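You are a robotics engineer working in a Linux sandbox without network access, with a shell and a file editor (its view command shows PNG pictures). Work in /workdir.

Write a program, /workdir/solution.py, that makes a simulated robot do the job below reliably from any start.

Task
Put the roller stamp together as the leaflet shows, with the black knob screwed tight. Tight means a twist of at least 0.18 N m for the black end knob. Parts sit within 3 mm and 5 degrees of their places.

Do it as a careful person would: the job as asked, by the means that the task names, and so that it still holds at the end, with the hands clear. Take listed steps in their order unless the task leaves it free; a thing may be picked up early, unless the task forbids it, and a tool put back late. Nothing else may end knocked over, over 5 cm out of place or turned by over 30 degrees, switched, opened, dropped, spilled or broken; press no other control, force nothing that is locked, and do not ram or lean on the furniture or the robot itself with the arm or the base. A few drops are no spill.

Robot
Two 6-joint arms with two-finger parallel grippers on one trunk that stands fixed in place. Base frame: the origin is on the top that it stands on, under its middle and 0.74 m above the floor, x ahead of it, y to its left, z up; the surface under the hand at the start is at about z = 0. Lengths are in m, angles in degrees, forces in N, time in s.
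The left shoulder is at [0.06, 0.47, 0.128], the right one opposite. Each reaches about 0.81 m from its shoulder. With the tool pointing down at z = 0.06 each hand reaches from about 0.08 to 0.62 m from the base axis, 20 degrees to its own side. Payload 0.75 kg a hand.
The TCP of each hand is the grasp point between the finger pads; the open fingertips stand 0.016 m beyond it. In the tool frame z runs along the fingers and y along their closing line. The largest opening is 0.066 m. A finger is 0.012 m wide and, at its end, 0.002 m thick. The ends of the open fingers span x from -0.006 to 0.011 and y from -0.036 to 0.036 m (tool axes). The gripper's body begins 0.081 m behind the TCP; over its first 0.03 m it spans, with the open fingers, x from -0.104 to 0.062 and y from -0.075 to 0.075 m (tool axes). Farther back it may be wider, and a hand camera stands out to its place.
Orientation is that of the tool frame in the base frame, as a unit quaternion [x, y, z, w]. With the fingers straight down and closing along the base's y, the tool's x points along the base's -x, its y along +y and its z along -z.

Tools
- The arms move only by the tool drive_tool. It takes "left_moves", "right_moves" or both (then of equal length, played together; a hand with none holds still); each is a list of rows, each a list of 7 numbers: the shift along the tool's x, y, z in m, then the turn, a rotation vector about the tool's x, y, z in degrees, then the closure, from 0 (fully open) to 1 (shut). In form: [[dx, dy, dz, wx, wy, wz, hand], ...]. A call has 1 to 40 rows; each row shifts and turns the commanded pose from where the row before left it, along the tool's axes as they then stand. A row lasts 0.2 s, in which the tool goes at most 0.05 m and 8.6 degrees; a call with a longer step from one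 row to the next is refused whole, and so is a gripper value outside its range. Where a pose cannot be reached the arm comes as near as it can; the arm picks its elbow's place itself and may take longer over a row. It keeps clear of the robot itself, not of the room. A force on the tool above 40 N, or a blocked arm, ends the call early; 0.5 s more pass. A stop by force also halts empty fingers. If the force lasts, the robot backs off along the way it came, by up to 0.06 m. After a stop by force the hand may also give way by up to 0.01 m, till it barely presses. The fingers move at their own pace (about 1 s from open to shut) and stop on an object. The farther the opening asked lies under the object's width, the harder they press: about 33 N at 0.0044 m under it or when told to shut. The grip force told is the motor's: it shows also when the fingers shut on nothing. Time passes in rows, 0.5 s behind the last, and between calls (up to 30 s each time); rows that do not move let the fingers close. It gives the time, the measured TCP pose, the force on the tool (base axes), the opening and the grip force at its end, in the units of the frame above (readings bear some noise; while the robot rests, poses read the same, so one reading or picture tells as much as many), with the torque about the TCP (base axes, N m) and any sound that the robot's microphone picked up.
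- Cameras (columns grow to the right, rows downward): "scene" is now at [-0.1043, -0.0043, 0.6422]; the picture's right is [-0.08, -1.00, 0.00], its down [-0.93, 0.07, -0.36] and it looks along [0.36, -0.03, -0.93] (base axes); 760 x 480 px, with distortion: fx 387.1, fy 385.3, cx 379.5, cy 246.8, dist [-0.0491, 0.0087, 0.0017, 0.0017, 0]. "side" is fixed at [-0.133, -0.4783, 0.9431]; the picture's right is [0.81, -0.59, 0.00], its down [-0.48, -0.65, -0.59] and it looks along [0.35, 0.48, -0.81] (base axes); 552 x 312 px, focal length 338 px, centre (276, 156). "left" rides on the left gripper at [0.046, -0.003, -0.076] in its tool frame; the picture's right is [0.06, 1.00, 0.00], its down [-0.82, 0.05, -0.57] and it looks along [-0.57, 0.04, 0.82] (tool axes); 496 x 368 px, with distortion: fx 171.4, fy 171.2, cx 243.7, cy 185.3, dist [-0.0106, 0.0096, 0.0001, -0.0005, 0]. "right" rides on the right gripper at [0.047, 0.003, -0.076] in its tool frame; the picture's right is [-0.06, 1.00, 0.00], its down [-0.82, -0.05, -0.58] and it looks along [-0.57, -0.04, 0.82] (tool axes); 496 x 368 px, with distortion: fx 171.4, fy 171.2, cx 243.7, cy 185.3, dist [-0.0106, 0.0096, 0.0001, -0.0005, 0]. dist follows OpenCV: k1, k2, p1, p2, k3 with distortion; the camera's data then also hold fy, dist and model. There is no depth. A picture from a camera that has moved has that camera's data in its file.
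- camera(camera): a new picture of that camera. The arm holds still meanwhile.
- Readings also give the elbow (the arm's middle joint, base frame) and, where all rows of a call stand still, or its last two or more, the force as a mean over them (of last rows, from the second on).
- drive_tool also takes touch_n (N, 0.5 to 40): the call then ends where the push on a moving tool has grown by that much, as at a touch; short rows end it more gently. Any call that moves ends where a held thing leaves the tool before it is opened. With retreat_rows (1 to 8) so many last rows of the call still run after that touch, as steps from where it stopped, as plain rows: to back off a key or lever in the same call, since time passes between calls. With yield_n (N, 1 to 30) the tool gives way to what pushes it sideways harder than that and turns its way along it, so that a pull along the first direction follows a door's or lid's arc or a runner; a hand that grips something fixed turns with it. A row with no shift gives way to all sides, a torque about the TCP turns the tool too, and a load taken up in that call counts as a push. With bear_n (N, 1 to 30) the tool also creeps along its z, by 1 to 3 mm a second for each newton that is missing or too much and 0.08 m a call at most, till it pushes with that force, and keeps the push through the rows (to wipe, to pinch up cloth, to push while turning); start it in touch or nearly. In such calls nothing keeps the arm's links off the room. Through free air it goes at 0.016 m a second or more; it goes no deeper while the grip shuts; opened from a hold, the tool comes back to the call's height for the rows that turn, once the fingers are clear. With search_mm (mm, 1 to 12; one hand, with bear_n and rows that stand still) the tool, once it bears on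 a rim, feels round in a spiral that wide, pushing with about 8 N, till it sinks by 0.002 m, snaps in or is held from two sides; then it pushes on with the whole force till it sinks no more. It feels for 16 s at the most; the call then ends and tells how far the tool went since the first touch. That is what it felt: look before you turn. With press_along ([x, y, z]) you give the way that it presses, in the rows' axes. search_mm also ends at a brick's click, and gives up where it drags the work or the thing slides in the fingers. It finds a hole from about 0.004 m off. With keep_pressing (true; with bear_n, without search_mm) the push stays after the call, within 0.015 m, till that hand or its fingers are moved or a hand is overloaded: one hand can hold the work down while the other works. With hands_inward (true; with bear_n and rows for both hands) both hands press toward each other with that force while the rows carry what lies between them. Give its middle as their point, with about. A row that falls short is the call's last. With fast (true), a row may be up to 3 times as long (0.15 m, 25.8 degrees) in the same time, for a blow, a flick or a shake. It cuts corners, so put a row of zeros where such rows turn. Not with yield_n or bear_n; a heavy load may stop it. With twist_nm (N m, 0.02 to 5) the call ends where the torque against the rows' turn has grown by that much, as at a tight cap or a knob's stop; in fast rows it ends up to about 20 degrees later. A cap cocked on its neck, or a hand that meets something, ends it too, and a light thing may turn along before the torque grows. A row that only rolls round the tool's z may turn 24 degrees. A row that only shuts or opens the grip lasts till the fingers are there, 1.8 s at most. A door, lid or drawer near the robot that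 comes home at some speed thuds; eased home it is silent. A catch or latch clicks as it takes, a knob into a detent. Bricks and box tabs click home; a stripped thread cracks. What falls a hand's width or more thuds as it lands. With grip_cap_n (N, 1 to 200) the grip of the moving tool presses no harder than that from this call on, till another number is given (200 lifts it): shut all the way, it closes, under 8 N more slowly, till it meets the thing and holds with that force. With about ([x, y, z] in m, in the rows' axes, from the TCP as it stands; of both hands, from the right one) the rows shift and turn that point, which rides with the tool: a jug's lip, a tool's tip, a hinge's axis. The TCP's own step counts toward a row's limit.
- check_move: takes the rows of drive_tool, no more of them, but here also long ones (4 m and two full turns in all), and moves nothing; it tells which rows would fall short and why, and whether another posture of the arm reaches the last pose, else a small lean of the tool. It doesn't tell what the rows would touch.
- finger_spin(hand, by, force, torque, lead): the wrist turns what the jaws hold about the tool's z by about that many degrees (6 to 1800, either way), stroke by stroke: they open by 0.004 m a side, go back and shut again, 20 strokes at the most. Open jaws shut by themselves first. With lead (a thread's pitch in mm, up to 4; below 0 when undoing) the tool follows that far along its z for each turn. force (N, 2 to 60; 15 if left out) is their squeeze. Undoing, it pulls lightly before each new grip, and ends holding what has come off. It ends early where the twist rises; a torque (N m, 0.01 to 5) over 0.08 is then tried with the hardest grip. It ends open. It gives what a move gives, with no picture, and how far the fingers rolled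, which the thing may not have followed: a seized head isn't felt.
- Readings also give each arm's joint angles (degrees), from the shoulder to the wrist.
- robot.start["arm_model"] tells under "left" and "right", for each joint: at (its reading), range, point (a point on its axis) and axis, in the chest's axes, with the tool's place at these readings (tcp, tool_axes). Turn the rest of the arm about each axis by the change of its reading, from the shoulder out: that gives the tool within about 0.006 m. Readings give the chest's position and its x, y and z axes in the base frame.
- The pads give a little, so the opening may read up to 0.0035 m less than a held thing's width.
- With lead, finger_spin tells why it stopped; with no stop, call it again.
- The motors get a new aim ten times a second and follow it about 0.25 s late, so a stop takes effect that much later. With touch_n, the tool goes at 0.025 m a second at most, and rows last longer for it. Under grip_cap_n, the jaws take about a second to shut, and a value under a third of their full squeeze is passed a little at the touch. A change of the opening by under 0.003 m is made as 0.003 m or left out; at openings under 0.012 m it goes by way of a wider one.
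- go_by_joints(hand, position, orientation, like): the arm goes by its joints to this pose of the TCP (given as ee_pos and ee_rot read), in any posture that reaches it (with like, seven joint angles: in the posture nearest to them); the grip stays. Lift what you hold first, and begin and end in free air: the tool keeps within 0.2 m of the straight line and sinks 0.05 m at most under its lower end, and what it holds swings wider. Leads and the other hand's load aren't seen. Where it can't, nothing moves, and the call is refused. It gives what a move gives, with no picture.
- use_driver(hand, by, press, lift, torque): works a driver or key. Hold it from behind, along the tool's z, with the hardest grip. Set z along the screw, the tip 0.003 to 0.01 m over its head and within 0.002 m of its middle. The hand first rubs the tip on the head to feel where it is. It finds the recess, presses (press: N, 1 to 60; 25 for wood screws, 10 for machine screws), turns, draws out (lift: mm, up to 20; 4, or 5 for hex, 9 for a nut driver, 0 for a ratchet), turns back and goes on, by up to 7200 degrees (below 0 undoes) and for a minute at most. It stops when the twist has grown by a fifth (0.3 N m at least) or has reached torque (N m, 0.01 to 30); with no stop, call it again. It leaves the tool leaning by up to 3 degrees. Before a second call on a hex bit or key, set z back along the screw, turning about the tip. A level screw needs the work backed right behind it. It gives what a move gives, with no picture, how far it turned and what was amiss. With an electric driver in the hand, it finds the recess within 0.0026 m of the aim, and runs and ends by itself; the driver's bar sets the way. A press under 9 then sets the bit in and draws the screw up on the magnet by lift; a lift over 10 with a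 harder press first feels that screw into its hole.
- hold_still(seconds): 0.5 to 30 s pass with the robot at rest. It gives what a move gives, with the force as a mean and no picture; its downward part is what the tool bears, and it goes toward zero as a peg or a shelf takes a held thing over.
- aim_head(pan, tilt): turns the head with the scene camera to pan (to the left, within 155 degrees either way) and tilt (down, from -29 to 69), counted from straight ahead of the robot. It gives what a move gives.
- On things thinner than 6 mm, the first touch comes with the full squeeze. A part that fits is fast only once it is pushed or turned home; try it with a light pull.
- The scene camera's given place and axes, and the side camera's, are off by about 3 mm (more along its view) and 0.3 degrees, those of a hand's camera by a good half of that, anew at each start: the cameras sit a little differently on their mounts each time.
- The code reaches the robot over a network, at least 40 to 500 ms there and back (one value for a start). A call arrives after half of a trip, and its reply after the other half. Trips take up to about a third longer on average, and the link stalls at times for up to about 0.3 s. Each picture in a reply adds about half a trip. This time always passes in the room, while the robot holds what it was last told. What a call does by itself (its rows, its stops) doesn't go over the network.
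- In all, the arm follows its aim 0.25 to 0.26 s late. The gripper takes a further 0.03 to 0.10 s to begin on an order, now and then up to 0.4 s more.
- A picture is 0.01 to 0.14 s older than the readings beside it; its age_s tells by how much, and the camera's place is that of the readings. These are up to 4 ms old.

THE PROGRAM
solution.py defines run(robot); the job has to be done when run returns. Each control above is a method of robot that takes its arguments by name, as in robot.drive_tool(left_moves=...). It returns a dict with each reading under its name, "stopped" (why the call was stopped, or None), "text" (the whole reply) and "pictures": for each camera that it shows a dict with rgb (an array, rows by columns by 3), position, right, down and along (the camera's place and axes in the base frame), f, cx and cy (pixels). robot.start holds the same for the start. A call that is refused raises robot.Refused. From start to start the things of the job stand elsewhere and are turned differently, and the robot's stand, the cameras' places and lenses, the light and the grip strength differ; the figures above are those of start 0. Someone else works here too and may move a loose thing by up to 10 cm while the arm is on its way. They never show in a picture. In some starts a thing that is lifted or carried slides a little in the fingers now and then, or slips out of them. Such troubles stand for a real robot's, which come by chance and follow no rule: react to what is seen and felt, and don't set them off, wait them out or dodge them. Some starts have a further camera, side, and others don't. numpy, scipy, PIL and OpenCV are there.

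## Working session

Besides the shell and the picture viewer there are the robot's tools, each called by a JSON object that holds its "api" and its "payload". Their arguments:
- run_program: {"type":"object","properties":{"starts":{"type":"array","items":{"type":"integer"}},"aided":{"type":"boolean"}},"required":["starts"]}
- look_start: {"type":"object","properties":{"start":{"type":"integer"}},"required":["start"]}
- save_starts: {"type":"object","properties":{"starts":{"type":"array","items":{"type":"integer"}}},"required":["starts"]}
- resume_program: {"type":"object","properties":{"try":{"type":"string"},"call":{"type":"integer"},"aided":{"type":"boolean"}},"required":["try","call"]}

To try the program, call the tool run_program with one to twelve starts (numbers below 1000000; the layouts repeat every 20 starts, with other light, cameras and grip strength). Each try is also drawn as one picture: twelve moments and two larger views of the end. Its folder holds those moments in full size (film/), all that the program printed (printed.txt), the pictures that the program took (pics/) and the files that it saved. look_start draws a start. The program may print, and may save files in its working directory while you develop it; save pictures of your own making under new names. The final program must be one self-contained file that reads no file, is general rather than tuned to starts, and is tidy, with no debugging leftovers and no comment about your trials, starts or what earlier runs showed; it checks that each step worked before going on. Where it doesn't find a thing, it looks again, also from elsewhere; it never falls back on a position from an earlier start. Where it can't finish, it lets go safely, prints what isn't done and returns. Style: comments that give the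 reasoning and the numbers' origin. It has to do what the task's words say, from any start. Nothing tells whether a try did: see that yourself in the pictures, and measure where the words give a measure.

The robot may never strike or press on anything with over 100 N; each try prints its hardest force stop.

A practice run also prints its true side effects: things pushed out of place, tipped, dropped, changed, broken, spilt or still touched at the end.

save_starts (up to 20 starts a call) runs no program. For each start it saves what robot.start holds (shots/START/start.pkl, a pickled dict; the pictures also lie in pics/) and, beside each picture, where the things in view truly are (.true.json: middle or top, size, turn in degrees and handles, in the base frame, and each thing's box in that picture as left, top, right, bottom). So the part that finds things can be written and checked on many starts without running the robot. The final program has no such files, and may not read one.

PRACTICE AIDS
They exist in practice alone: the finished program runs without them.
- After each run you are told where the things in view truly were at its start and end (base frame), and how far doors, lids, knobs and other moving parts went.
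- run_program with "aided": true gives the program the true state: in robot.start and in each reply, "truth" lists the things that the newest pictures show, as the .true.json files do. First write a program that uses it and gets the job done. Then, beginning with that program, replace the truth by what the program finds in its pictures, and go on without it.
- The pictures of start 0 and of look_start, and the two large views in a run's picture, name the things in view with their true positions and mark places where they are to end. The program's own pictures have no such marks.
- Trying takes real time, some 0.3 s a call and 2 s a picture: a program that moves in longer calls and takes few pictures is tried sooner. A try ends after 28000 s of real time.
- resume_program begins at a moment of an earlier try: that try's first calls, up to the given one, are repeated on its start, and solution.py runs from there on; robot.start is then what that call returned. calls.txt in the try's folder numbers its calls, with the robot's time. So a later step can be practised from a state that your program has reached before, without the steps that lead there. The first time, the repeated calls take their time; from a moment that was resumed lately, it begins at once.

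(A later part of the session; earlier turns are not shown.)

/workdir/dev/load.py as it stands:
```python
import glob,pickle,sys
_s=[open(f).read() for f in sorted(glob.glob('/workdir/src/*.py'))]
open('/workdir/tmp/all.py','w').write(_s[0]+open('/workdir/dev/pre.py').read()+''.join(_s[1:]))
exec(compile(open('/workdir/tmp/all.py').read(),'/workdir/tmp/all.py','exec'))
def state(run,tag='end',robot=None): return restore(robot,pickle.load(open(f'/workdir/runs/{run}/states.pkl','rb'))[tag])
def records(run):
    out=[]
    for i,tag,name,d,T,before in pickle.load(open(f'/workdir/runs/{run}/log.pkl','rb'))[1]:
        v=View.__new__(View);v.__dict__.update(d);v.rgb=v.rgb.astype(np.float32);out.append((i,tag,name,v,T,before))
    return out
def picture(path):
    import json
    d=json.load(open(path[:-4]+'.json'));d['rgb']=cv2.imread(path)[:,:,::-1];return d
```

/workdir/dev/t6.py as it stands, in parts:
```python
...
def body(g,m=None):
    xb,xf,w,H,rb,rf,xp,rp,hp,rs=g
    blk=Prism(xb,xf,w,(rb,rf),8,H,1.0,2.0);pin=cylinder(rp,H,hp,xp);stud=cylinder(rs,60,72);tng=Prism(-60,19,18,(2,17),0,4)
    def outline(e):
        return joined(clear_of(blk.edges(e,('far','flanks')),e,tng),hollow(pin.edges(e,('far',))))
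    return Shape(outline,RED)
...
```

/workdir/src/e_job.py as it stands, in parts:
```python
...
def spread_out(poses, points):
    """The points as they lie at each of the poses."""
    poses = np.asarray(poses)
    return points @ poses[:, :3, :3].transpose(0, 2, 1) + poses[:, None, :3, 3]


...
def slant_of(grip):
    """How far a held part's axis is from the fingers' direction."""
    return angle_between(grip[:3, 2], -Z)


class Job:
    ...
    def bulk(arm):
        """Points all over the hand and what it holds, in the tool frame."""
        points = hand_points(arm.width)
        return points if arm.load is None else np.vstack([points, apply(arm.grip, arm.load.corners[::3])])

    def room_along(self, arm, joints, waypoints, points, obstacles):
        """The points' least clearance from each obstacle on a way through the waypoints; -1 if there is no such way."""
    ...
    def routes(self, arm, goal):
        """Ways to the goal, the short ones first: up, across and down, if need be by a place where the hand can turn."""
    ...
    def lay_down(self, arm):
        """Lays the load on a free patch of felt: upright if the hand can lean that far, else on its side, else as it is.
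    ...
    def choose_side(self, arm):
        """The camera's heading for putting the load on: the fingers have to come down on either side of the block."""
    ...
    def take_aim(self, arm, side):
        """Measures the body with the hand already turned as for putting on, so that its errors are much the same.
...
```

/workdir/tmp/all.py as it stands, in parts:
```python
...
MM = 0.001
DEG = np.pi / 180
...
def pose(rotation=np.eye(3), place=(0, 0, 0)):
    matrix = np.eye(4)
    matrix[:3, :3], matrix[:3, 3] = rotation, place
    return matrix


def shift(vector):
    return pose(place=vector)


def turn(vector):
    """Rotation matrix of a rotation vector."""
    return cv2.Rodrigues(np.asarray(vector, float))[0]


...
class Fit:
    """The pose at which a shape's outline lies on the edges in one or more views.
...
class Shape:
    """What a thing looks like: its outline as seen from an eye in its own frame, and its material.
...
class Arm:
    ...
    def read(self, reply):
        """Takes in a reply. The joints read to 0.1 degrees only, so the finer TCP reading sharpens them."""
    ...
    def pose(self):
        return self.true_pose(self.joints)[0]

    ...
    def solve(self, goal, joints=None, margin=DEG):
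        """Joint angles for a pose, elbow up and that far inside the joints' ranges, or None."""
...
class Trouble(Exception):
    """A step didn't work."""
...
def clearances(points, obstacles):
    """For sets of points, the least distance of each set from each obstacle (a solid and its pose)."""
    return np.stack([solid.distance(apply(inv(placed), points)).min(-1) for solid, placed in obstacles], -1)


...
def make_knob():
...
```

View /workdir/runs/032_start27/film.png

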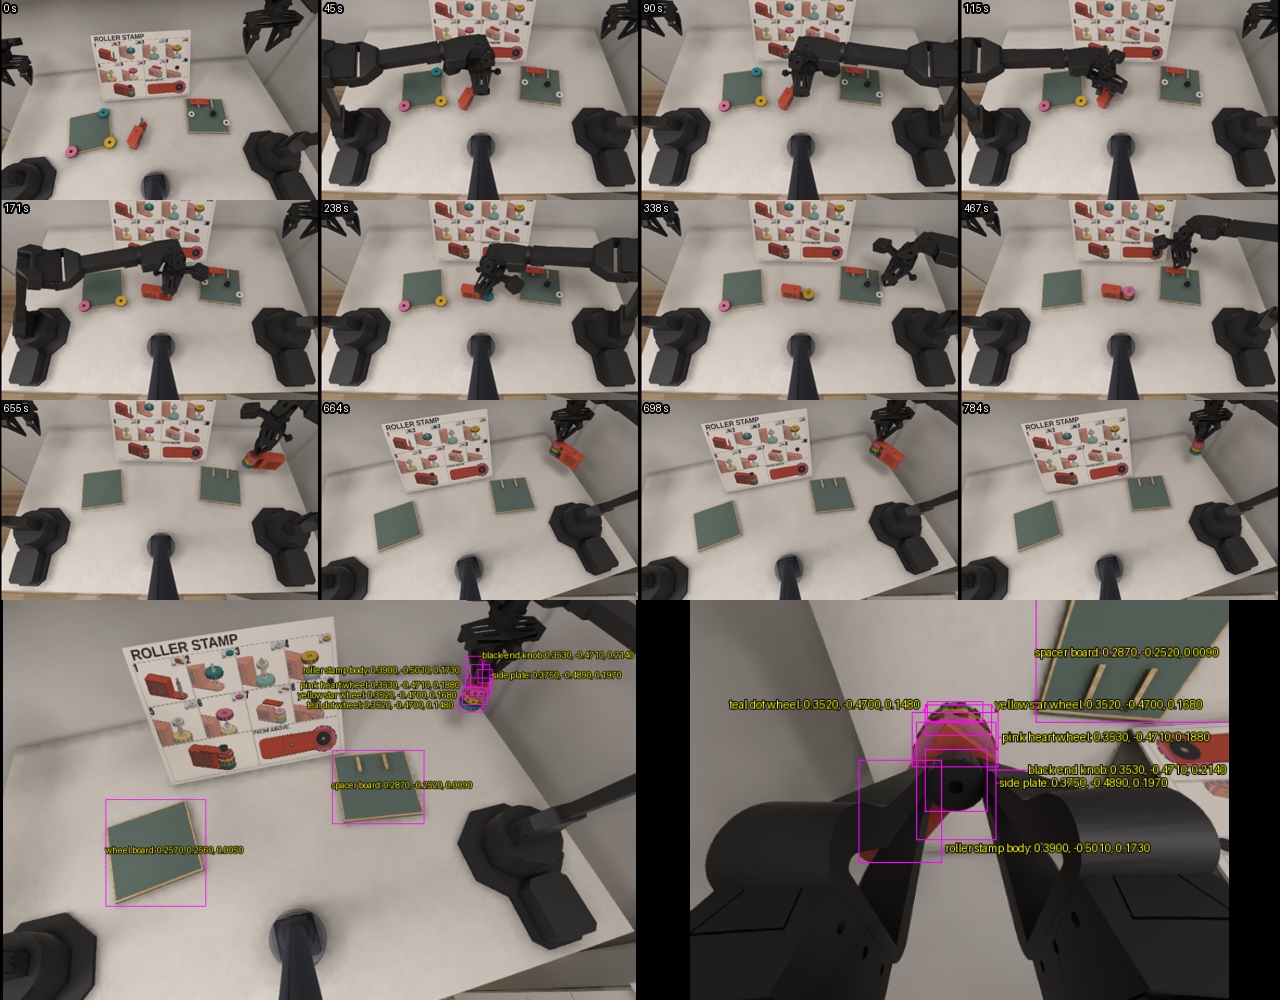

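```bash
cd /workdir; cat dev/lg.py; for s in 21 29 38 22; do echo == $s; grep -B4 -m2 -E "Mishap: the right hand (can't|was|has no)" runs/032_start$s/printed.txt | cut -c1-170 | tail -6; done; cat > tmp/c11.py <<'EOF'
import pickle,numpy as np,sys,re
np.set_printoptions(precision=1,suppress=True,linewidth=200)
for s,tag in((21,'put side'),(29,'put side'),(38,'put knob'),(22,'put knob')):
    L=pickle.load(open(f'/workdir/runs/032_start{s}/log.pkl','rb'))[0]
    t0=[float(l.split()[-1]) for l in open(f'/workdir/runs/032_start{s}/printed.txt') if tag in l and '####' in l][0]
    print(s,t0)
    for e in [e for e in L if t0<e['t']<t0+32][:13]:
        print('  ',e['t'],e['n'],'want',np.degrees(e['last']),'got',np.degrees(e['q']),'cmd',np.degrees(e['cmd']))
EOF
python tmp/c11.py
```

```text
exec(open('/workdir/dev/load.py').read())
run,t0,t1=sys.argv[1],float(sys.argv[2]),float(sys.argv[3])
L,_=pickle.load(open(f'/workdir/runs/{run}/log.pkl','rb'))
job=state(run,'end')
np.set_printoptions(precision=1)
for l in L:
    if t0<l['t']<t1:
        arm=getattr(job,l['side'])
        print(round(l['t']),l['side'][0],int(l['free']),'n',l['n'],(arm.true_pose(l['q'])[0][:3,3]/MM).round(0),'err',mmdeg(l['err']).round(1),'F',l['F'],'q',(l['q']/DEG).round(0),'dq',((l['q']-l['last'])/DEG).round(1),'bias',(l['centre']/DEG).round(1))
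== 21
#### mark put side plate 12 call 397 time 500.6
  [111] held  score 0.50 n 195 at [ 3.18 -0.18 15.31] tilt 178.6 | moved [-0.02 -0.09  0.47 -1.   -0.87 -0.18]
  [112] body body score 0.67 n 56 at [209.65 -35.15   0.6 ] tilt 0.0 | err [ 0.81 -1.87  0.6 ] true tilt 0 yaw err 0.8 | moved [-1.45 -3.64  0.94  0.05 -0.    0.1 ] | [0.
  [113] body body score 0.67 n 56 at [209.65 -35.16   0.59] tilt 0.0 | err [ 0.81 -1.87  0.59] true tilt 0 yaw err 0.8 | moved [-0. -0. -0. -0.  0.  0.] | [0.5  0.26 0.62
Mishap: the right hand was stopped: it fell short.
Mishap: the right hand has no free way to [ 0.23 -0.25  0.05].
== 29
  [104] approach side plate score 0.42 n 545 at [259.36 -59.48   2.94] tilt 0.7 | err [ 2.36 -0.48 -0.06] true tilt 0 yaw err -0.0 | moved [ 0.02  0.01  0.12 -0.31 -0.07 
   closed: width 30.8 force 33.0
  [105] held  score 0.44 n 195 at [ 2.69 -0.03 15.66] tilt 179.1 | moved [-0.31 -0.03  0.36  0.86 -0.03  0.01]
#### mark put side plate 12 call 363 time 496.0
Mishap: the right hand has no free way to [0.19 0.09 0.1 ].
Mishap: the right hand has no free way to [ 0.22 -0.16  0.05].
== 38
--
  [150] body body score 0.46 n 71 at [210.41 -31.28   0.11] tilt 0.0 | err [-3.42  2.01  0.11] true tilt 0 yaw err 0.1 | moved [-0.35  0.05  0.03 -0.    0.   -0.24] | [0.
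   felt [-1.4  3.7 72.1  0.4 -0.1] [0.7, 2.9, 11.5]
   flipped 0.59
  [151] held  score 0.59 n 86 at [ 3.66 -0.05  6.9 ] tilt 11.6 | moved [  1.1   -0.02  -6.17   0.23 167.83  -0.99]
Mishap: the right hand can't reach [ 0.21 -0.03  0.08].
== 22
  [130] held  score 0.53 n 86 at [ 2.87 -0.07 13.2 ] tilt 179.7 | moved [-0.09  0.08  0.18  0.32 -2.01  0.04]
   peck 0 gate 72.8 aside [-0.  0.] from [-0.4  0.1 76.2  0.  -0.1] to [-0.8 -0.2 72.3  0.3  0. ] [0.2, 1.5, 11.9]
   flipped 0.57
  [131] held  score 0.57 n 86 at [4.05 0.09 7.27] tilt 12.1 | moved [  1.17   0.15  -5.93  -0.44 168.25   0.78]
Mishap: the right hand can't reach [ 0.22 -0.01  0.08].
21 500.6
   502.1 3 want [ 62.3  -8.7 122.    0.9  65.3   1.6] got [ 62.2  -8.5 121.6   1.   65.6   1.6] cmd [ 62.   -9.3 121.5   1.7  65.3   0.5]
   506.1 17 want [ 68.8  54.1  24.3   1.1  99.6 -14.1] got [ 68.4  54.4  25.    1.3  99.5 -15.1] cmd [ 68.7  54.5  24.1   1.9  99.4 -15.2]
   506.9 1 want [ 68.8  52.4  30.7   1.1  94.9 -14.1] got [ 69.   53.8  28.8   0.9  95.9 -13.8] cmd [ 69.1  51.2  30.7   1.5  94.7 -13.6]
   508.1 2 want [ 68.9  57.9  16.7   0.7 103.9 -13.9] got [ 69.   59.1  14.2   0.6 104.8 -13.7] cmd [ 69.1  57.1  16.9   1.4 103.2 -14.1]
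29 496.0
38 819.5
   821.9 3 want [ 51.3 -22.4 134.9  -1.7  66.3 115.7] got [ 51.8 -22.3 134.9  -1.5  66.3 116.3] cmd [ 51.5 -23.1 134.   -1.2  67.1 115.7]
   825.6 13 want [ 67.1  34.8  60.6  -1.5  83.7 153.6] got [ 66.6  35.   61.7  -1.4  83.3 152.8] cmd [ 67.   35.2  59.7  -1.   84.5 153. ]
   826.7 1 want [ 67.1  35.1  62.5  -1.5  81.4 153.6] got [ 67.1  35.5  61.6  -1.7  81.8 153.8] cmd [ 67.4  35.4  61.5  -1.1  82.2 153.8]
   828.5 1 want [ 67.1  35.2  59.9  -1.6  83.7 153.8] got [ 67.2  35.5  58.9  -1.8  84.5 153.8] cmd [ 67.4  34.1  58.3  -1.2  84.6 153.9]
   830.4 4 want [ 71.   22.1  81.6  -1.2  75.1 157.1] got [ 71.4  22.3  81.4  -1.6  75.2 157.6] cmd [ 71.2  20.8  81.7  -0.5  75.2 157.2]
   831.6 1 want [ 71.   22.8  83.1  -1.2  72.9 157.1] got [ 70.7  22.5  83.3  -0.9  72.8 156.9] cmd [ 70.4  22.4  83.5  -0.1  72.9 156.1]
   832.9 2 want [ 70.6  23.1  83.5  -1.2  72.1 156.6] got [ 70.5  23.2  83.7  -1.2  72.3 156.6] cmd [ 70.2  22.9  83.8  -0.4  72.2 155.8]
   834.1 1 want [ 70.6  23.1  83.5  -1.2  72.1 156.6] got [ 70.5  23.2  83.3  -1.3  72.2 156.4] cmd [ 70.7  21.8  82.6  -0.4  72.1 156. ]
   835.2 1 want [ 70.6  23.1  83.5  -1.2  72.1 156.6] got [ 70.6  23.   83.7  -1.2  71.9 156.5] cmd [ 70.7  21.6  83.7  -0.3  72.1 156.5]
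   837.4 6 want [ 70.6  23.7  84.6  -1.2  70.5 156.6] got [ 70.6  23.4  84.   -1.   71.3 156.9] cmd [ 70.6  23.5  84.7  -0.3  70.6 156.6]
   838.8 2 want [ 70.6  23.1  83.5  -1.2  72.1 156.6] got [ 70.6  23.   83.8  -1.1  72.3 156.6] cmd [ 70.5  21.7  82.6  -0.4  72.5 156. ]
   839.9 1 want [ 71.   23.1  83.8  -1.2  71.9 157.1] got [ 70.8  23.   83.8  -1.1  71.4 156.8] cmd [ 71.1  22.9  83.   -0.4  71.9 157.1]
   841.2 1 want [ 71.   23.1  83.8  -1.2  71.9 157.1] got [ 71.   23.   84.3  -1.   71.8 157.4] cmd [ 71.3  22.9  83.5  -0.5  72.6 157.2]
22 501.5
   502.9 3 want [  69.8  -14.5  128.    -0.1   66.1 -131.9] got [  69.9  -14.7  128.4    0.1   65.8 -132. ] cmd [  70.5  -15.4  127.4    1.    66.2 -131.9]
   506.1 13 want [  77.5   38.1   54.6    0.2   86.7 -160.6] got [  78.1   38.4   55.1    0.3   86.6 -160.5] cmd [  78.3   38.6   53.7    1.2   87.  -160.6]
   506.9 1 want [  77.5   38.3   56.6    0.2   84.5 -160.6] got [  77.3   38.5   55.6    0.3   85.2 -160.9] cmd [  77.1   37.4   56.1    0.9   84.6 -160.7]
   507.9 1 want [  77.3   38.4   54.1    0.2   86.7 -160.8] got [  77.2   38.5   53.8    0.3   86.8 -160.9] cmd [  77.1   37.3   53.2    0.9   86.7 -160.8]
   509.2 4 want [  70.7   27.4   73.     1.4   81.2 -167.1] got [  70.7   27.7   73.1    1.2   80.8 -166.6] cmd [  70.5   26.2   73.3    2.2   80.8 -167. ]
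   510.0 1 want [  70.7   27.9   74.5    1.4   79.2 -167.1] got [  70.7   27.7   74.2    1.5   79.5 -167.3] cmd [  70.6   27.6   74.7    2.4   79.1 -167.5]
   511.0 2 want [  70.3   28.2   74.9    1.4   78.4 -167.6] got [  70.1   28.1   75.     1.5   78.2 -168. ] cmd [  70.2   28.1   75.2    2.    78.1 -167.8]
   511.8 1 want [  70.3   28.2   74.9    1.4   78.4 -167.6] got [  70.4   28.5   74.4    1.3   78.8 -167.2] cmd [  70.8   28.1   74.1    1.9   78.6 -167. ]
   513.5 6 want [  70.3   28.7   76.     1.4   76.8 -167.6] got [  70.4   28.5   75.2    1.3   77.6 -167.5] cmd [  70.6   28.5   76.4    2.4   76.5 -167.7]
   514.5 2 want [  70.3   28.2   74.9    1.4   78.4 -167.6] got [  70.4   28.4   75.     1.6   78.2 -167.9] cmd [  70.3   26.8   74.3    2.4   78.4 -167.7]
   515.3 1 want [  70.7   28.1   75.2    1.4   78.2 -167.2] got [  70.8   28.4   75.2    1.3   78.3 -167.4] cmd [  71.2   26.7   75.6    2.    78.2 -166.8]
   516.2 1 want [  71.1   26.8   77.5    0.6   75.4 -166.6] got [  71.    26.8   77.7    0.7   75.1 -166.5] cmd [  71.5   25.1   77.9    1.3   75.  -166.1]
   517.0 1 want [  71.1   26.8   77.5    0.6   75.4 -166.6] got [  71.    26.7   77.3    0.6   75.5 -166.9] cmd [  71.6   25.1   76.8    1.2   75.4 -166.8]
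```

```bash
cd /workdir; cat > tmp/c12.py <<'EOF'
exec(open('/workdir/dev/load.py').read())
job=state('032_start29','put side plate 12');arm=job.right
print(arm.pose[:3,3]/MM,arm.joints/DEG,job.body.pose[:3,3]/MM)
def travel(arm,goal,within=0):
    print('goal',goal[:3,3]/MM,arm.solve(goal)/DEG)
    points, obstacles = job.bulk(arm), job.obstacles(arm)
    ends = clearances(spread_out([arm.pose, goal], points), obstacles).min(0)
    wanted = np.minimum(12 * MM, np.minimum(ends / 2, ends - 2 * MM))
    for i,route in enumerate(job.routes(arm, goal)):
        r=job.room_along(arm, arm.joints, route, points, obstacles)
        if i%13 in(0,1):
            k=np.argmin(r-wanted)
            print(len(route),[arm.solve(w) is not None for w in route],r if np.isscalar(r) else (k,len(obstacles),r[k]/MM,wanted[k]/MM,ends[k]/MM,obstacles[k][0].half/MM))
    raise Trouble('x')
job.travel=travel
for f in (lambda:job.take_aim(arm,job.choose_side(arm)),lambda:job.lay_down(arm)):
    try: f()
    except Trouble as t: pass
EOF
python tmp/c12.py; echo; for r in runs/02[489]_* runs/03[12]_*; do awk -v r=$r '/closed: width 2[3-5]/{c=1} /flipped/{f=$2} /held/{ if(f!=""){ if(c){s=s" | PICK "f"/"$4" t"int($(NF>0?0:0)+0)} else s=s" "f"/"$4; c=0; f=""} } END{if(s!="")print substr(r,6), s}' $r/printed.txt; done | sed 's/ t0//g' | cut -c1-200
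```

```text
[259.57 -56.57  42.83] [ 63.77  26.38  88.65   1.61  65.63 -30.22] [215.49  -9.36   0.  ]
goal [186.71  85.92 100.16] [76.56 51.42 32.28  2.06 96.79 -6.94]
3 [True, True, True] (np.int64(23), 24, np.float64(4.463309065854187), np.float64(7.557712788088142), np.float64(15.115425576176284), array([22.9, 22.9,  6. ]))
5 [True, True, True, True, True] (np.int64(23), 24, np.float64(4.463309065854187), np.float64(7.557712788088142), np.float64(15.115425576176284), array([22.9, 22.9,  6. ]))
3 [True, False, True] -1.0
5 [True, True, True, False, True] -1.0
3 [True, False, True] -1.0
5 [True, True, True, False, True] -1.0
3 [True, False, True] -1.0
5 [True, False, False, False, True] -1.0
goal [ 219.28 -156.03   52.4 ] [ 62.77   7.8  115.54   1.26  57.11  32.27]
3 [True, True, True] (np.int64(23), 24, np.float64(4.463309065854187), np.float64(7.557712788088142), np.float64(15.115425576176284), array([22.9, 22.9,  6. ]))
5 [True, True, True, True, True] (np.int64(23), 24, np.float64(4.463309065854187), np.float64(7.557712788088142), np.float64(15.115425576176284), array([22.9, 22.9,  6. ]))
3 [True, True, True] (np.int64(23), 24, np.float64(4.4624026321526085), np.float64(7.557712788088142), np.float64(15.115425576176284), array([22.9, 22.9,  6. ]))
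5 [True, True, True, True, True] (np.int64(23), 24, np.float64(4.4624026321526085), np.float64(7.557712788088142), np.float64(15.115425576176284), array([22.9, 22.9,  6. ]))
3 [True, True, True] (np.int64(23), 24, np.float64(4.515813975997278), np.float64(7.557712788088142), np.float64(15.115425576176284), array([22.9, 22.9,  6. ]))
5 [True, True, True, True, True] (np.int64(23), 24, np.float64(4.515813975997278), np.float64(7.557712788088142), np.float64(15.115425576176284), array([22.9, 22.9,  6. ]))
3 [True, True, True] (np.int64(23), 24, np.float64(4.503431201756895), np.float64(7.557712788088142), np.float64(15.115425576176284), array([22.9, 22.9,  6. ]))
5 [True, True, True, True, True] (np.int64(23), 24, np.float64(4.503431201756895), np.float64(7.557712788088142), np.float64(15.115425576176284), array([22.9, 22.9,  6. ]))

028_start5  | PICK 0.38/0.50 0.33/0.48 | PICK 0.38/0.46 0.39/0.44 0.41/0.47 0.41/0.46 0.42/0.48
028_start6  | PICK 0.36/0.43 0.21/0.29 | PICK 0.43/0.42 0.33/0.44 | PICK 0.34/0.49 0.34/0.38 0.33/0.40 0.34/0.41
029_start11  | PICK 0.36/0.42 0.45/0.45 0.42/0.48 0.44/0.48
029_start14  | PICK 0.37/0.52 0.49/0.51 0.55/0.57 0.53/0.56 0.47/0.59
029_start16  | PICK 0.31/0.42 0.30/0.50
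029_start19  | PICK 0.39/0.56 0.30/0.37 | PICK 0.38/0.44 0.46/0.48 0.44/0.46 0.47/0.53
031_start16  | PICK 0.32/0.42 0.33/0.46 | PICK 0.53/0.49 0.50/0.57 0.47/0.56 0.46/0.55
032_start22  | PICK 0.46/0.53 0.50/0.52 0.43/0.53 0.57/0.57 0.40/0.44 | PICK 0.41/0.47 0.47/0.52 0.47/0.54 0.46/0.53 0.45/0.55
032_start27  | PICK 0.48/0.62 0.53/0.53 0.51/0.50 0.44/0.50 0.45/0.50 0.46/0.51 0.48/0.53 0.45/0.51 0.46/0.52 0.44/0.52 0.47/0.54 0.45/0.53 0.46/0.50
032_start28  | PICK 0.45/0.55 0.46/0.50 0.58/0.53 0.46/0.51
032_start29  | PICK 0.34/0.41 0.42/0.47 0.46/0.50 0.44/0.45
032_start3  | PICK 0.32/0.41 0.45/0.51 0.43/0.50 0.45/0.51
032_start30  | PICK 0.52/0.66 0.48/0.55 0.44/0.51 0.46/0.55 0.45/0.54
032_start32  | PICK 0.60/0.59 0.53/0.59 0.49/0.56 0.58/0.55 0.47/0.52
032_start33  | PICK 0.38/0.49 0.45/0.50 0.42/0.53 0.42/0.55
032_start35  | PICK 0.42/0.51 0.46/0.52 0.53/0.53 0.44/0.50
032_start38  | PICK 0.42/0.47 0.53/0.56 0.57/0.57 0.39/0.42 | PICK 0.44/0.55 0.54/0.56 0.59/0.59 0.30/0.34 | PICK 0.34/0.43 0.53/0.52 0.51/0.51 0.49/0.54
```

```bash
cd /workdir; for r in runs/02[489]_* runs/03[12]_*; do awk -v r=$r '/felt/{f=1; gsub(/[\[\],]/," "); s=s" | felt "$4" F"$9} /peck/&&f{ n=split($0,a,"to "); gsub(/[\[\],]/," ",a[2]); split(a[2],b," "); s=s" peck "b[3]" F"b[8]} /seen/&&f{s=s" seen "sprintf("%.1f",$NF)} /stroke/{k++; deg+=$2} END{if(s!="")print substr(r,6), substr(s,1,150), "turned", deg}' $r/printed.txt; done
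cat > tmp/c13.py <<'EOF'
exec(open('/workdir/dev/load.py').read())
import re
k=make_knob();shape=Shape(k.outline,k.material,in_hand=True)
for r in sorted(glob.glob('/workdir/runs/02[89]_*')+glob.glob('/workdir/runs/03[12]_*')):
    L=open(r+'/printed.txt').read().splitlines()
    idx=[int(re.search(r'\[(\d+)\]',L[i+2]).group(1)) for i,l in enumerate(L[:-2]) if 'closed: width 2' in l and 'flipped' in L[i+1]]
    if not idx: continue
    R=records(r.split('/')[-1]);o=r[-11:]
    for i in idx:
        _,tag,name,v,T,before=R[i]
        o+=' | slant %.0f'%(slant_of(T)/DEG)
        for spread in ([1.5*MM,0.5*MM,1.5*MM,2*DEG,2*DEG,2*DEG],[1*MM,0.5*MM,1*MM,1*DEG,0.5*DEG,1*DEG]):
            flip=shift(k.waist)@pose(turn(Y*np.pi))@shift(-k.waist)
            a,b=Fit([v],shape,before,spread),Fit([v],shape,before@flip,spread)
            o+='  %.2f/%.2f'%(a.score,b.score)
    print(o)
EOF
python tmp/c13.py
```

```text
028_start5  | felt 72.1 F13.3 peck 72.1 F9.0 peck 68. F5.7 seen 68.3 turned 2171
028_start6  | felt 71.9 F12.2 peck 68.1 F7.4 seen 68.0 turned 2174
029_start11  | felt 71. F10.9 peck 67.3 F9.5 seen 68.0 turned 2172
029_start14  | felt 72.4 F10.8 peck 72.6 F13.5 peck 68.8 F10.0 seen 68.6 turned 2180
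029_start19  | felt 71.8 F11.9 peck 67.3 F5.2 seen 67.2 turned 2190
031_start16  | felt 73.4 F12.4 peck 69.5 F9.4 seen 69.6 turned 2187
032_start22  | felt 72.8 F12.6 peck 72.3 F11.9 | felt 72.8 F11.4 peck 72.9 F12.4 peck 69. F8.6 seen 69.0 turned 2180
032_start27  | felt 67.5 F4.8 peck 67.7 F7.8 peck 67.7 F7.8 peck 67.8 F8.9 peck 67.9 F9.2 peck 67.5 F8.1 peck 68. F8.5 peck 68.2 F6.4 peck 68.1 F9.9 turned 
032_start28  | felt 72.3 F12.6 peck 68.4 F7.4 seen 68.2 turned 2192
032_start29  | felt 72.5 F12.3 peck 68.8 F10.0 seen 68.7 turned 2177
032_start3  | felt 71.2 F10.3 peck 67.4 F9.0 seen 67.4 turned 2197
032_start30  | felt 72.5 F9.0 peck 72.3 F12.9 peck 68.6 F10.9 seen 68.2 turned 2185
032_start32  | felt 71.6 F11.2 peck 72.1 F14.5 peck 67.9 F9.1 seen 68.1 turned 2180
032_start33  | felt 71.5 F10.9 peck 67.9 F9.1 seen 67.6 turned 2178
032_start35  | felt 71.9 F8.4 peck 67.9 F8.0 seen 68.0 turned 2176
032_start38  | felt 72.3 F8.8 | felt 72.1 F11.5 | felt 72.3 F11.3 peck 68.2 F7.7 seen 68.6 turned 2186
/028_start5 | slant 75  0.60/0.44  0.60/0.43 | slant 0  0.59/0.50  0.59/0.50
/028_start6 | slant 136  0.49/0.42  0.48/0.42 | slant 43  0.53/0.50  0.53/0.51 | slant 0  0.64/0.47  0.63/0.47
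029_start11 | slant 2  0.41/0.38  0.41/0.37
029_start14 | slant 1  0.52/0.36  0.52/0.36
029_start16 | slant 53  0.42/0.30  0.42/0.29
029_start19 | slant 22  0.56/0.36  0.56/0.36 | slant 0  0.44/0.37  0.44/0.37
031_start16 | slant 53  0.41/0.28  0.41/0.28 | slant 1  0.49/0.38  0.49/0.38
032_start22 | slant 1  0.53/0.44  0.53/0.43 | slant 1  0.47/0.40  0.47/0.40
032_start27 | slant 1  0.61/0.48  0.59/0.47
032_start28 | slant 0  0.52/0.43  0.49/0.39
032_start29 | slant 1  0.41/0.34  0.40/0.34
/032_start3 | slant 1  0.40/0.31  0.39/0.31
032_start30 | slant 1  0.66/0.51  0.65/0.48
032_start32 | slant 0  0.58/0.51  0.55/0.50
032_start33 | slant 1  0.49/0.36  0.49/0.36
032_start35 | slant 1  0.51/0.41  0.51/0.41
032_start38 | slant 1  0.47/0.36  0.47/0.35 | slant 1  0.55/0.41  0.55/0.41 | slant 1  0.44/0.35  0.43/0.35
```

```bash
cd /workdir && wc -l src/*.py && cat src/a_geom.py src/b_view.py
```

```text
   79 src/a_geom.py
  261 src/b_view.py
  262 src/c_arm.py
  257 src/d_things.py
  899 src/e_job.py
 1758 total
import contextlib
import copy

import cv2
import numpy as np
from scipy import ndimage
from scipy.optimize import least_squares
from scipy.spatial.transform import Rotation

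MM = 0.001
DEG = np.pi / 180
X, Y, Z = np.eye(3)
inv = np.linalg.inv
norm = np.linalg.norm


# ---------------------------------------------------------------- geometry

def unit(v):
    return v / np.maximum(norm(v, axis=-1, keepdims=True), 1e-12)


def pose(rotation=np.eye(3), place=(0, 0, 0)):
    matrix = np.eye(4)
    matrix[:3, :3], matrix[:3, 3] = rotation, place
    return matrix


def shift(vector):
    return pose(place=vector)


def turn(vector):
    """Rotation matrix of a rotation vector."""
    return cv2.Rodrigues(np.asarray(vector, float))[0]


def turn_vector(rotation):
    return Rotation.from_matrix(rotation).as_rotvec()


def turn_onto(a, b):
    """The smallest rotation that takes direction a to direction b."""
    return turn(unit(np.cross(a, b)) * angle_between(a, b))


def angle_between(a, b):
    return np.arctan2(norm(np.cross(a, b)), np.dot(a, b))


def heading(direction):
    return np.arctan2(direction[1], direction[0])


def wrapped(angle):
    return (angle + np.pi) % (2 * np.pi) - np.pi


def apply(matrix, points):
    return np.asarray(points) @ matrix[:3, :3].T + matrix[:3, 3]


def moved(matrix, step):
    """The pose shifted by step[:3] and turned about its own origin by step[3:], both in base axes."""
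    return pose(turn(step[3:6]) @ matrix[:3, :3], matrix[:3, 3] + step[:3])


def gap(start, end):
    """The step that moved() needs to get from one pose to another."""
    return np.r_[end[:3, 3] - start[:3, 3], turn_vector(end[:3, :3] @ start[:3, :3].T)]


def upright(place, yaw=0.0):
    return pose(turn(Z * yaw), place)


def pointing_down(camera_side, lean=0.0):
    """Tool axes with the fingers down and the camera toward a heading; lean swings the tips to the camera's side."""
    return turn(Z * camera_side) @ np.diag([1.0, -1.0, -1.0]) @ turn(Y * lean)


# ---------------------------------------------------------------- pictures

def tint(red, green, blue, spread, palest=0.55):
    """A test for a material by its share of each colour, which shadows leave alone and gloss only pales."""
    hue = np.array([red, green, blue], np.float32) - 1 / 3

    def likeness(rgb):
        off = (rgb + 0.01) / (rgb.sum(-1, keepdims=True) + 0.03) - 1 / 3
        depth = np.clip(off @ hue / max(hue @ hue, 1e-9), palest, 1.4)
        return np.exp(-0.5 * ((off - depth[..., None] * hue) ** 2).sum(-1) / spread ** 2)
    return likeness


def ramp(value, zero, one):
    return np.clip((value - zero) / (one - zero), 0, 1)


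# Colours as measured with the table set to (1, 1, 1).
TEAL = tint(0.15, 0.41, 0.44, 0.035, 0.65)
YELLOW = tint(0.47, 0.39, 0.14, 0.025, 0.75)
PINK = tint(0.43, 0.24, 0.33, 0.022, 0.65)
RED = tint(0.57, 0.24, 0.19, 0.025, 0.45)
FELT = tint(0.297, 0.359, 0.344, 0.014, 0.9)
WOOD = tint(0.39, 0.345, 0.265, 0.015, 0.7)
GREY = tint(1 / 3, 1 / 3, 1 / 3, 0.025)


def WHITE(rgb):
    return GREY(rgb) * ramp(rgb.min(-1), 0.15, 0.5)


def BLACK(rgb):
    return ramp(rgb.max(-1), 0.48, 0.28)


def GLOSSY_BLACK(rgb):
    """Gloss makes the knob as bright as the felt, but never as green."""
    red, green = rgb[..., 0], rgb[..., 1]
    return ramp(rgb.max(-1), 0.65, 0.4) * ramp((green - red) / (green + red + 0.15), 0.08, 0.04)


class View:
    """A picture in the table's white, with the camera's lens and pose."""

    def __init__(self, picture):
        rgb = picture["rgb"].astype(np.float32)
        sample = rgb[::4, ::4].reshape(-1, 3)
        pale = sample.min(1)
        self.rgb = rgb / np.median(sample[pale >= np.percentile(pale, 80)], axis=0).astype(np.float32)
        axes = np.array([picture["right"], picture["down"], picture["along"]]).T
        self.pose = pose(Rotation.from_matrix(axes).as_matrix(), picture["position"])
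        self.lens = np.array([[picture["f"], 0, picture["cx"]],
                              [0, picture.get("fy", picture["f"]), picture["cy"]], [0, 0, 1.0]])
        self.bend = np.array(picture.get("dist", np.zeros(5)), float)
        self.covered = np.zeros(rgb.shape[:2], np.uint8)

    @property
    def eye(self):
        return self.pose[:3, 3]

    def pixels(self, points):
        """Where points of the base frame show; those far outside the field of view land off the picture."""
        local = (np.asarray(points) - self.eye) @ self.pose[:3, :3]
        depth = np.maximum(local[..., 2], 1e-4)
        x, y = np.clip(local[..., 0] / depth, -2.5, 2.5), np.clip(local[..., 1] / depth, -2.5, 2.5)
        k1, k2, p1, p2, k3 = self.bend
        r2 = np.minimum(x * x + y * y, 3.5)
        scale = 1 + r2 * (k1 + r2 * (k2 + r2 * k3))
        bent = np.stack([x * scale + 2 * p1 * x * y + p2 * (r2 + 2 * x * x),
                         y * scale + 2 * p2 * x * y + p1 * (r2 + 2 * y * y)], -1)
        return bent * np.diag(self.lens)[:2] + self.lens[:2, 2]

    def colours(self, pixels):
        """Colours at a 2-D array of pixel places."""
        return cv2.remap(self.rgb, pixels.astype(np.float32), None, cv2.INTER_LINEAR, borderMode=cv2.BORDER_REPLICATE)

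    def shows(self, pixels):
        """Which pixel places lie in the picture and not behind something known."""
        height, width = self.covered.shape
        column, row = np.round(pixels[..., 0]).astype(int), np.round(pixels[..., 1]).astype(int)
        inside = (column > 2) & (column < width - 3) & (row > 2) & (row < height - 3)
        return inside & (self.covered[np.clip(row, 0, height - 1), np.clip(column, 0, width - 1)] == 0)

    def paint(self, mask, points, margin=0):
        """Marks the convex hull of the points in a mask of the picture's size."""
        hull = cv2.convexHull(np.round(self.pixels(points) * 16).astype(np.int32))
        cv2.fillConvexPoly(mask, hull, 1, shift=4)
        if margin:
            cv2.polylines(mask, [hull], True, 1, 2 * margin, shift=4)
        return mask


# ---------------------------------------------------------------- outlines and their fit

def beyond(a, b):
    """Signed distance from the quadrant in which a and b are both negative."""
    return np.hypot(np.maximum(a, 0), np.maximum(b, 0)) + np.minimum(np.maximum(a, b), 0)


class Prism:
    """An upright solid over a rectangle with rounded corners; a circle is the limiting case. Sizes in mm."""

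    def __init__(self, back, front, half_width, radii, bottom, top, bevel=0.0, pitch=1.5):
        corners = [(front - radii[1], 1, radii[1]), (back + radii[0], 1, radii[0]),
                   (back + radii[0], -1, radii[0]), (front - radii[1], -1, radii[1])]
        angles = np.linspace(0, 90 * DEG, 25) + np.arange(4)[:, None] * 90 * DEG
        path = np.concatenate([x + 1j * side * (half_width - radius) + (radius - bevel) * np.exp(1j * arc)
                               for (x, side, radius), arc in zip(corners, angles)])
        path, angles = np.r_[path, path[0]], np.r_[angles.ravel(), 360 * DEG]
        length = np.r_[0, np.cumsum(np.abs(np.diff(path)))]
        marks = np.linspace(0, length[-1], max(20, int(length[-1] / pitch)), endpoint=False)
        path, angles = np.interp(marks, length, path), np.interp(marks, length, angles)
        self.rim = np.c_[path.real, path.imag, 0 * marks] * MM
        self.outward = np.c_[np.cos(angles), np.sin(angles), 0 * marks]
        self.bottom, self.top, self.bevel = (bottom + bevel) * MM, (top - bevel) * MM, bevel * MM
        self.corners = np.vstack([self.rim + self.outward * self.bevel + Z * z * MM for z in (bottom, top)])
        self.middle = np.array([back + front, 0, bottom + top]) * MM / 2
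        self.half, self.radii = np.array([front - back, 2 * half_width, top - bottom]) * MM / 2, np.array(radii) * MM

    def distance(self, points):
        """How far the points are from the solid; below zero inside it."""
        points = points - self.middle
        radius = np.where(points[..., 0] < 0, *self.radii)
        x, y, above = np.moveaxis(np.abs(points) - self.half, -1, 0)
        beside = beyond(x + radius, y + radius) - radius
        return beyond(beside, above)

    def edges(self, eye, kinds):
        """Points on the edges seen from the eye, and for each the direction out of the solid, across the sight line.

        Kinds: 'far' and 'near' halves of the top's rim, the 'foot', and the two 'flanks' of the silhouette.
        """
        facing = ((eye - self.rim) * self.outward).sum(1) > 0
        along = np.cross(Z, self.outward)
        above, below = eye[2] > self.top, eye[2] < self.bottom
        top, foot = self.rim + Z * self.top, self.rim + Z * self.bottom
        flanks = np.flatnonzero(facing != np.roll(facing, 1))
        heights = np.arange(self.bottom + MM, self.top - 0.5 * MM, 1.5 * MM)
        lines = {"far": (top[facing != above], along[facing != above] * (1 if above else -1)),
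                 "near": (top[facing & above], along[facing & above]),
                 "foot": (foot[facing != below], along[facing != below] * (-1 if below else 1)),
                 "flanks": ((self.rim[flanks, None] + Z * heights[:, None]).reshape(-1, 3),
                            np.repeat(np.where(facing[flanks], -1, 1), len(heights))[:, None] * Z)}
        points, tangents = (np.vstack([lines[kind][i] for kind in kinds]) for i in (0, 1))
        across = unit(np.cross(tangents, eye - points))
        return points + across * self.bevel, across

    def blocks(self, eye, points):
        """Which sight lines from the eye through the points meet the solid."""
        rays = points - eye
        normals = np.vstack([self.outward, Z, -Z])
        room = np.r_[((self.rim - eye) * self.outward).sum(1), self.top - eye[2], eye[2] - self.bottom] + self.bevel
        speed = rays @ normals.T
        with np.errstate(divide="ignore", invalid="ignore"):
            at = room / speed
        return np.where(speed < 0, at, 0).max(1) < np.where(speed > 0, at, np.inf).min(1)


def cylinder(radius, bottom, top, x=0.0):
    return Prism(x - radius, x + radius, radius, (radius, radius), bottom, top)


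TOP = ("far", "near")
SILHOUETTE = ("far", "foot", "flanks")


def joined(*pieces):
    return tuple(np.vstack(column) for column in zip(*pieces))


def hollow(piece):
    """An outline with its material on the other side: a hole, or a pin in front of the material."""
    return piece[0], -piece[1]


def clear_of(piece, eye, *solids):
    keep = ~np.any([solid.blocks(eye, piece[0] + piece[1] * 0.5 * MM) for solid in solids], axis=0)
    return piece[0][keep], piece[1][keep]


def match_edges(view, shape, placed, reach, slide=(0.0, 0.0)):
    """Seeks the picture's edge across each visible point of an outline, up to reach pixels away.

    An edge is a peak of the colour gradient that has the shape's material just inside it.
    Returns the points (base frame), their outward directions scaled to pixels per metre, the search
    directions in the picture, the offsets found (pixels) and the edges' strengths (0 to 1).
    """
    points, across = shape.outline(apply(inv(placed), view.eye))
    points, across = apply(placed, points), across @ placed[:3, :3].T
    pixels = view.pixels(points)
    stretch = (view.pixels(points + across * 1e-5) - pixels) / 1e-5
    pixels += slide
    seen = view.shows(pixels) | shape.in_hand
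    points, across, pixels, stretch = points[seen], across[seen], pixels[seen], stretch[seen]
    way = unit(stretch)
    if not seen.any():
        return points, across, way, np.zeros(0), np.zeros(0)
    steps = np.arange(-reach - 3, reach + 3.01, 0.25)
    colours = view.colours(pixels[:, None] + steps[:, None] * way[:, None])
    slope = 4 * norm(ndimage.gaussian_filter1d(colours, 2.5, axis=1, order=1, mode="nearest"), axis=2)
    before, here, after = slope[:, 11:-13], slope[:, 12:-12], slope[:, 13:-11]
    inside = np.roll(colours, 4 * shape.inset, axis=1)[:, 12:-12]
    strength = here / (here + shape.contrast) * shape.material(inside) * ((here >= before) & (here > after))
    best = np.arange(len(points)), np.argmax(strength * np.exp(-0.5 * (steps[12:-12] / reach) ** 2), axis=1)
    summit = 0.5 * (before - after)[best] / np.minimum((before - 2 * here + after)[best], -1e-6)
    offsets = steps[12:-12][best[1]] + 0.25 * np.clip(summit, -0.5, 0.5)
    return points, across * norm(stretch, axis=1)[:, None], way, offsets, strength[best]


class Fit:
    """The pose at which a shape's outline lies on the edges in one or more views.

    prior is the expected pose and spread its uncertainty (x, y, z, and turns about them). The last view
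    is the reference; each earlier one may slide by about a pixel, the error left in its camera's pose.
    """

    def __init__(self, views, shape, prior, spread, reaches=(8, 5, 3, 2, 1.5), start=None):
        self.pose = prior if start is None else start
        extras = np.zeros((len(views), 3))
        # Per view: the slide, and a blur's outward push on all edges (pixels).
        stiffness = np.tile([1 / 1.0, 1 / 1.0, 1 / 0.2], (len(views), 1))
        stiffness[-1, :2] = 1e3
        stiffness = np.r_[1 / np.asarray(spread), stiffness.ravel()]
        for reach in reaches:
            self.matches = [match_edges(view, shape, self.pose, reach, extra[:2]) for view, extra in zip(views, extras)]
            rows = []
            for i, (points, across, way, offsets, strength) in enumerate(self.matches):
                own = np.zeros((len(points), len(views), 3))
                own[:, i] = np.c_[way, np.ones(len(points))]
                rows.append(np.c_[across, np.cross(points - self.pose[:3, 3], across),
                                  own.reshape(len(points), extras.size), offsets - extras[i, 2], strength])
            rows = np.vstack(rows)
            slopes, offsets, strength = rows[:, :-2], rows[:, -2], rows[:, -1]
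            state = np.r_[gap(prior, self.pose), extras.ravel()]
            step = np.zeros(len(state))
            for scale in reach * np.array([0.7, 0.5, 0.35, 0.25, 0.25]):
                # Neighbouring points err together, so each counts as good to twice the scale only.
                weights = strength / (1 + ((offsets - slopes @ step) / scale) ** 2) ** 2 / (2 * scale) ** 2
                normal = slopes.T @ (slopes * weights[:, None]) + np.diag(stiffness ** 2)
                step = np.linalg.solve(normal, slopes.T @ (weights * offsets) - stiffness ** 2 * state)
            self.pose = moved(self.pose, step)
            extras += step[6:].reshape(-1, 3)
        self.count = len(offsets)
        self.extras = extras  # dev
        self.score = np.sum(strength * np.exp(-0.5 * ((offsets - slopes @ step) / 0.5) ** 2)) / max(self.count, 30)
        self.spread = np.sqrt(np.diag(inv(normal))[:6])  # dev


class Shape:
    """What a thing looks like: its outline as seen from an eye in its own frame, and its material.

    An edge counts half if its colour changes by the contrast per pixel. The knob shows faintly on the dark felt.
    The material is sampled inset pixels inside the edge: a soft lens smears the wood's colour far into the pale-toned felt.
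    """

    def __init__(self, outline, material, in_hand=False):
        self.outline, self.material, self.in_hand = outline, material, in_hand
        self.contrast = 0.03 if material is GLOSSY_BLACK else 0.08
        self.inset = 3 if material is FELT else 2
```

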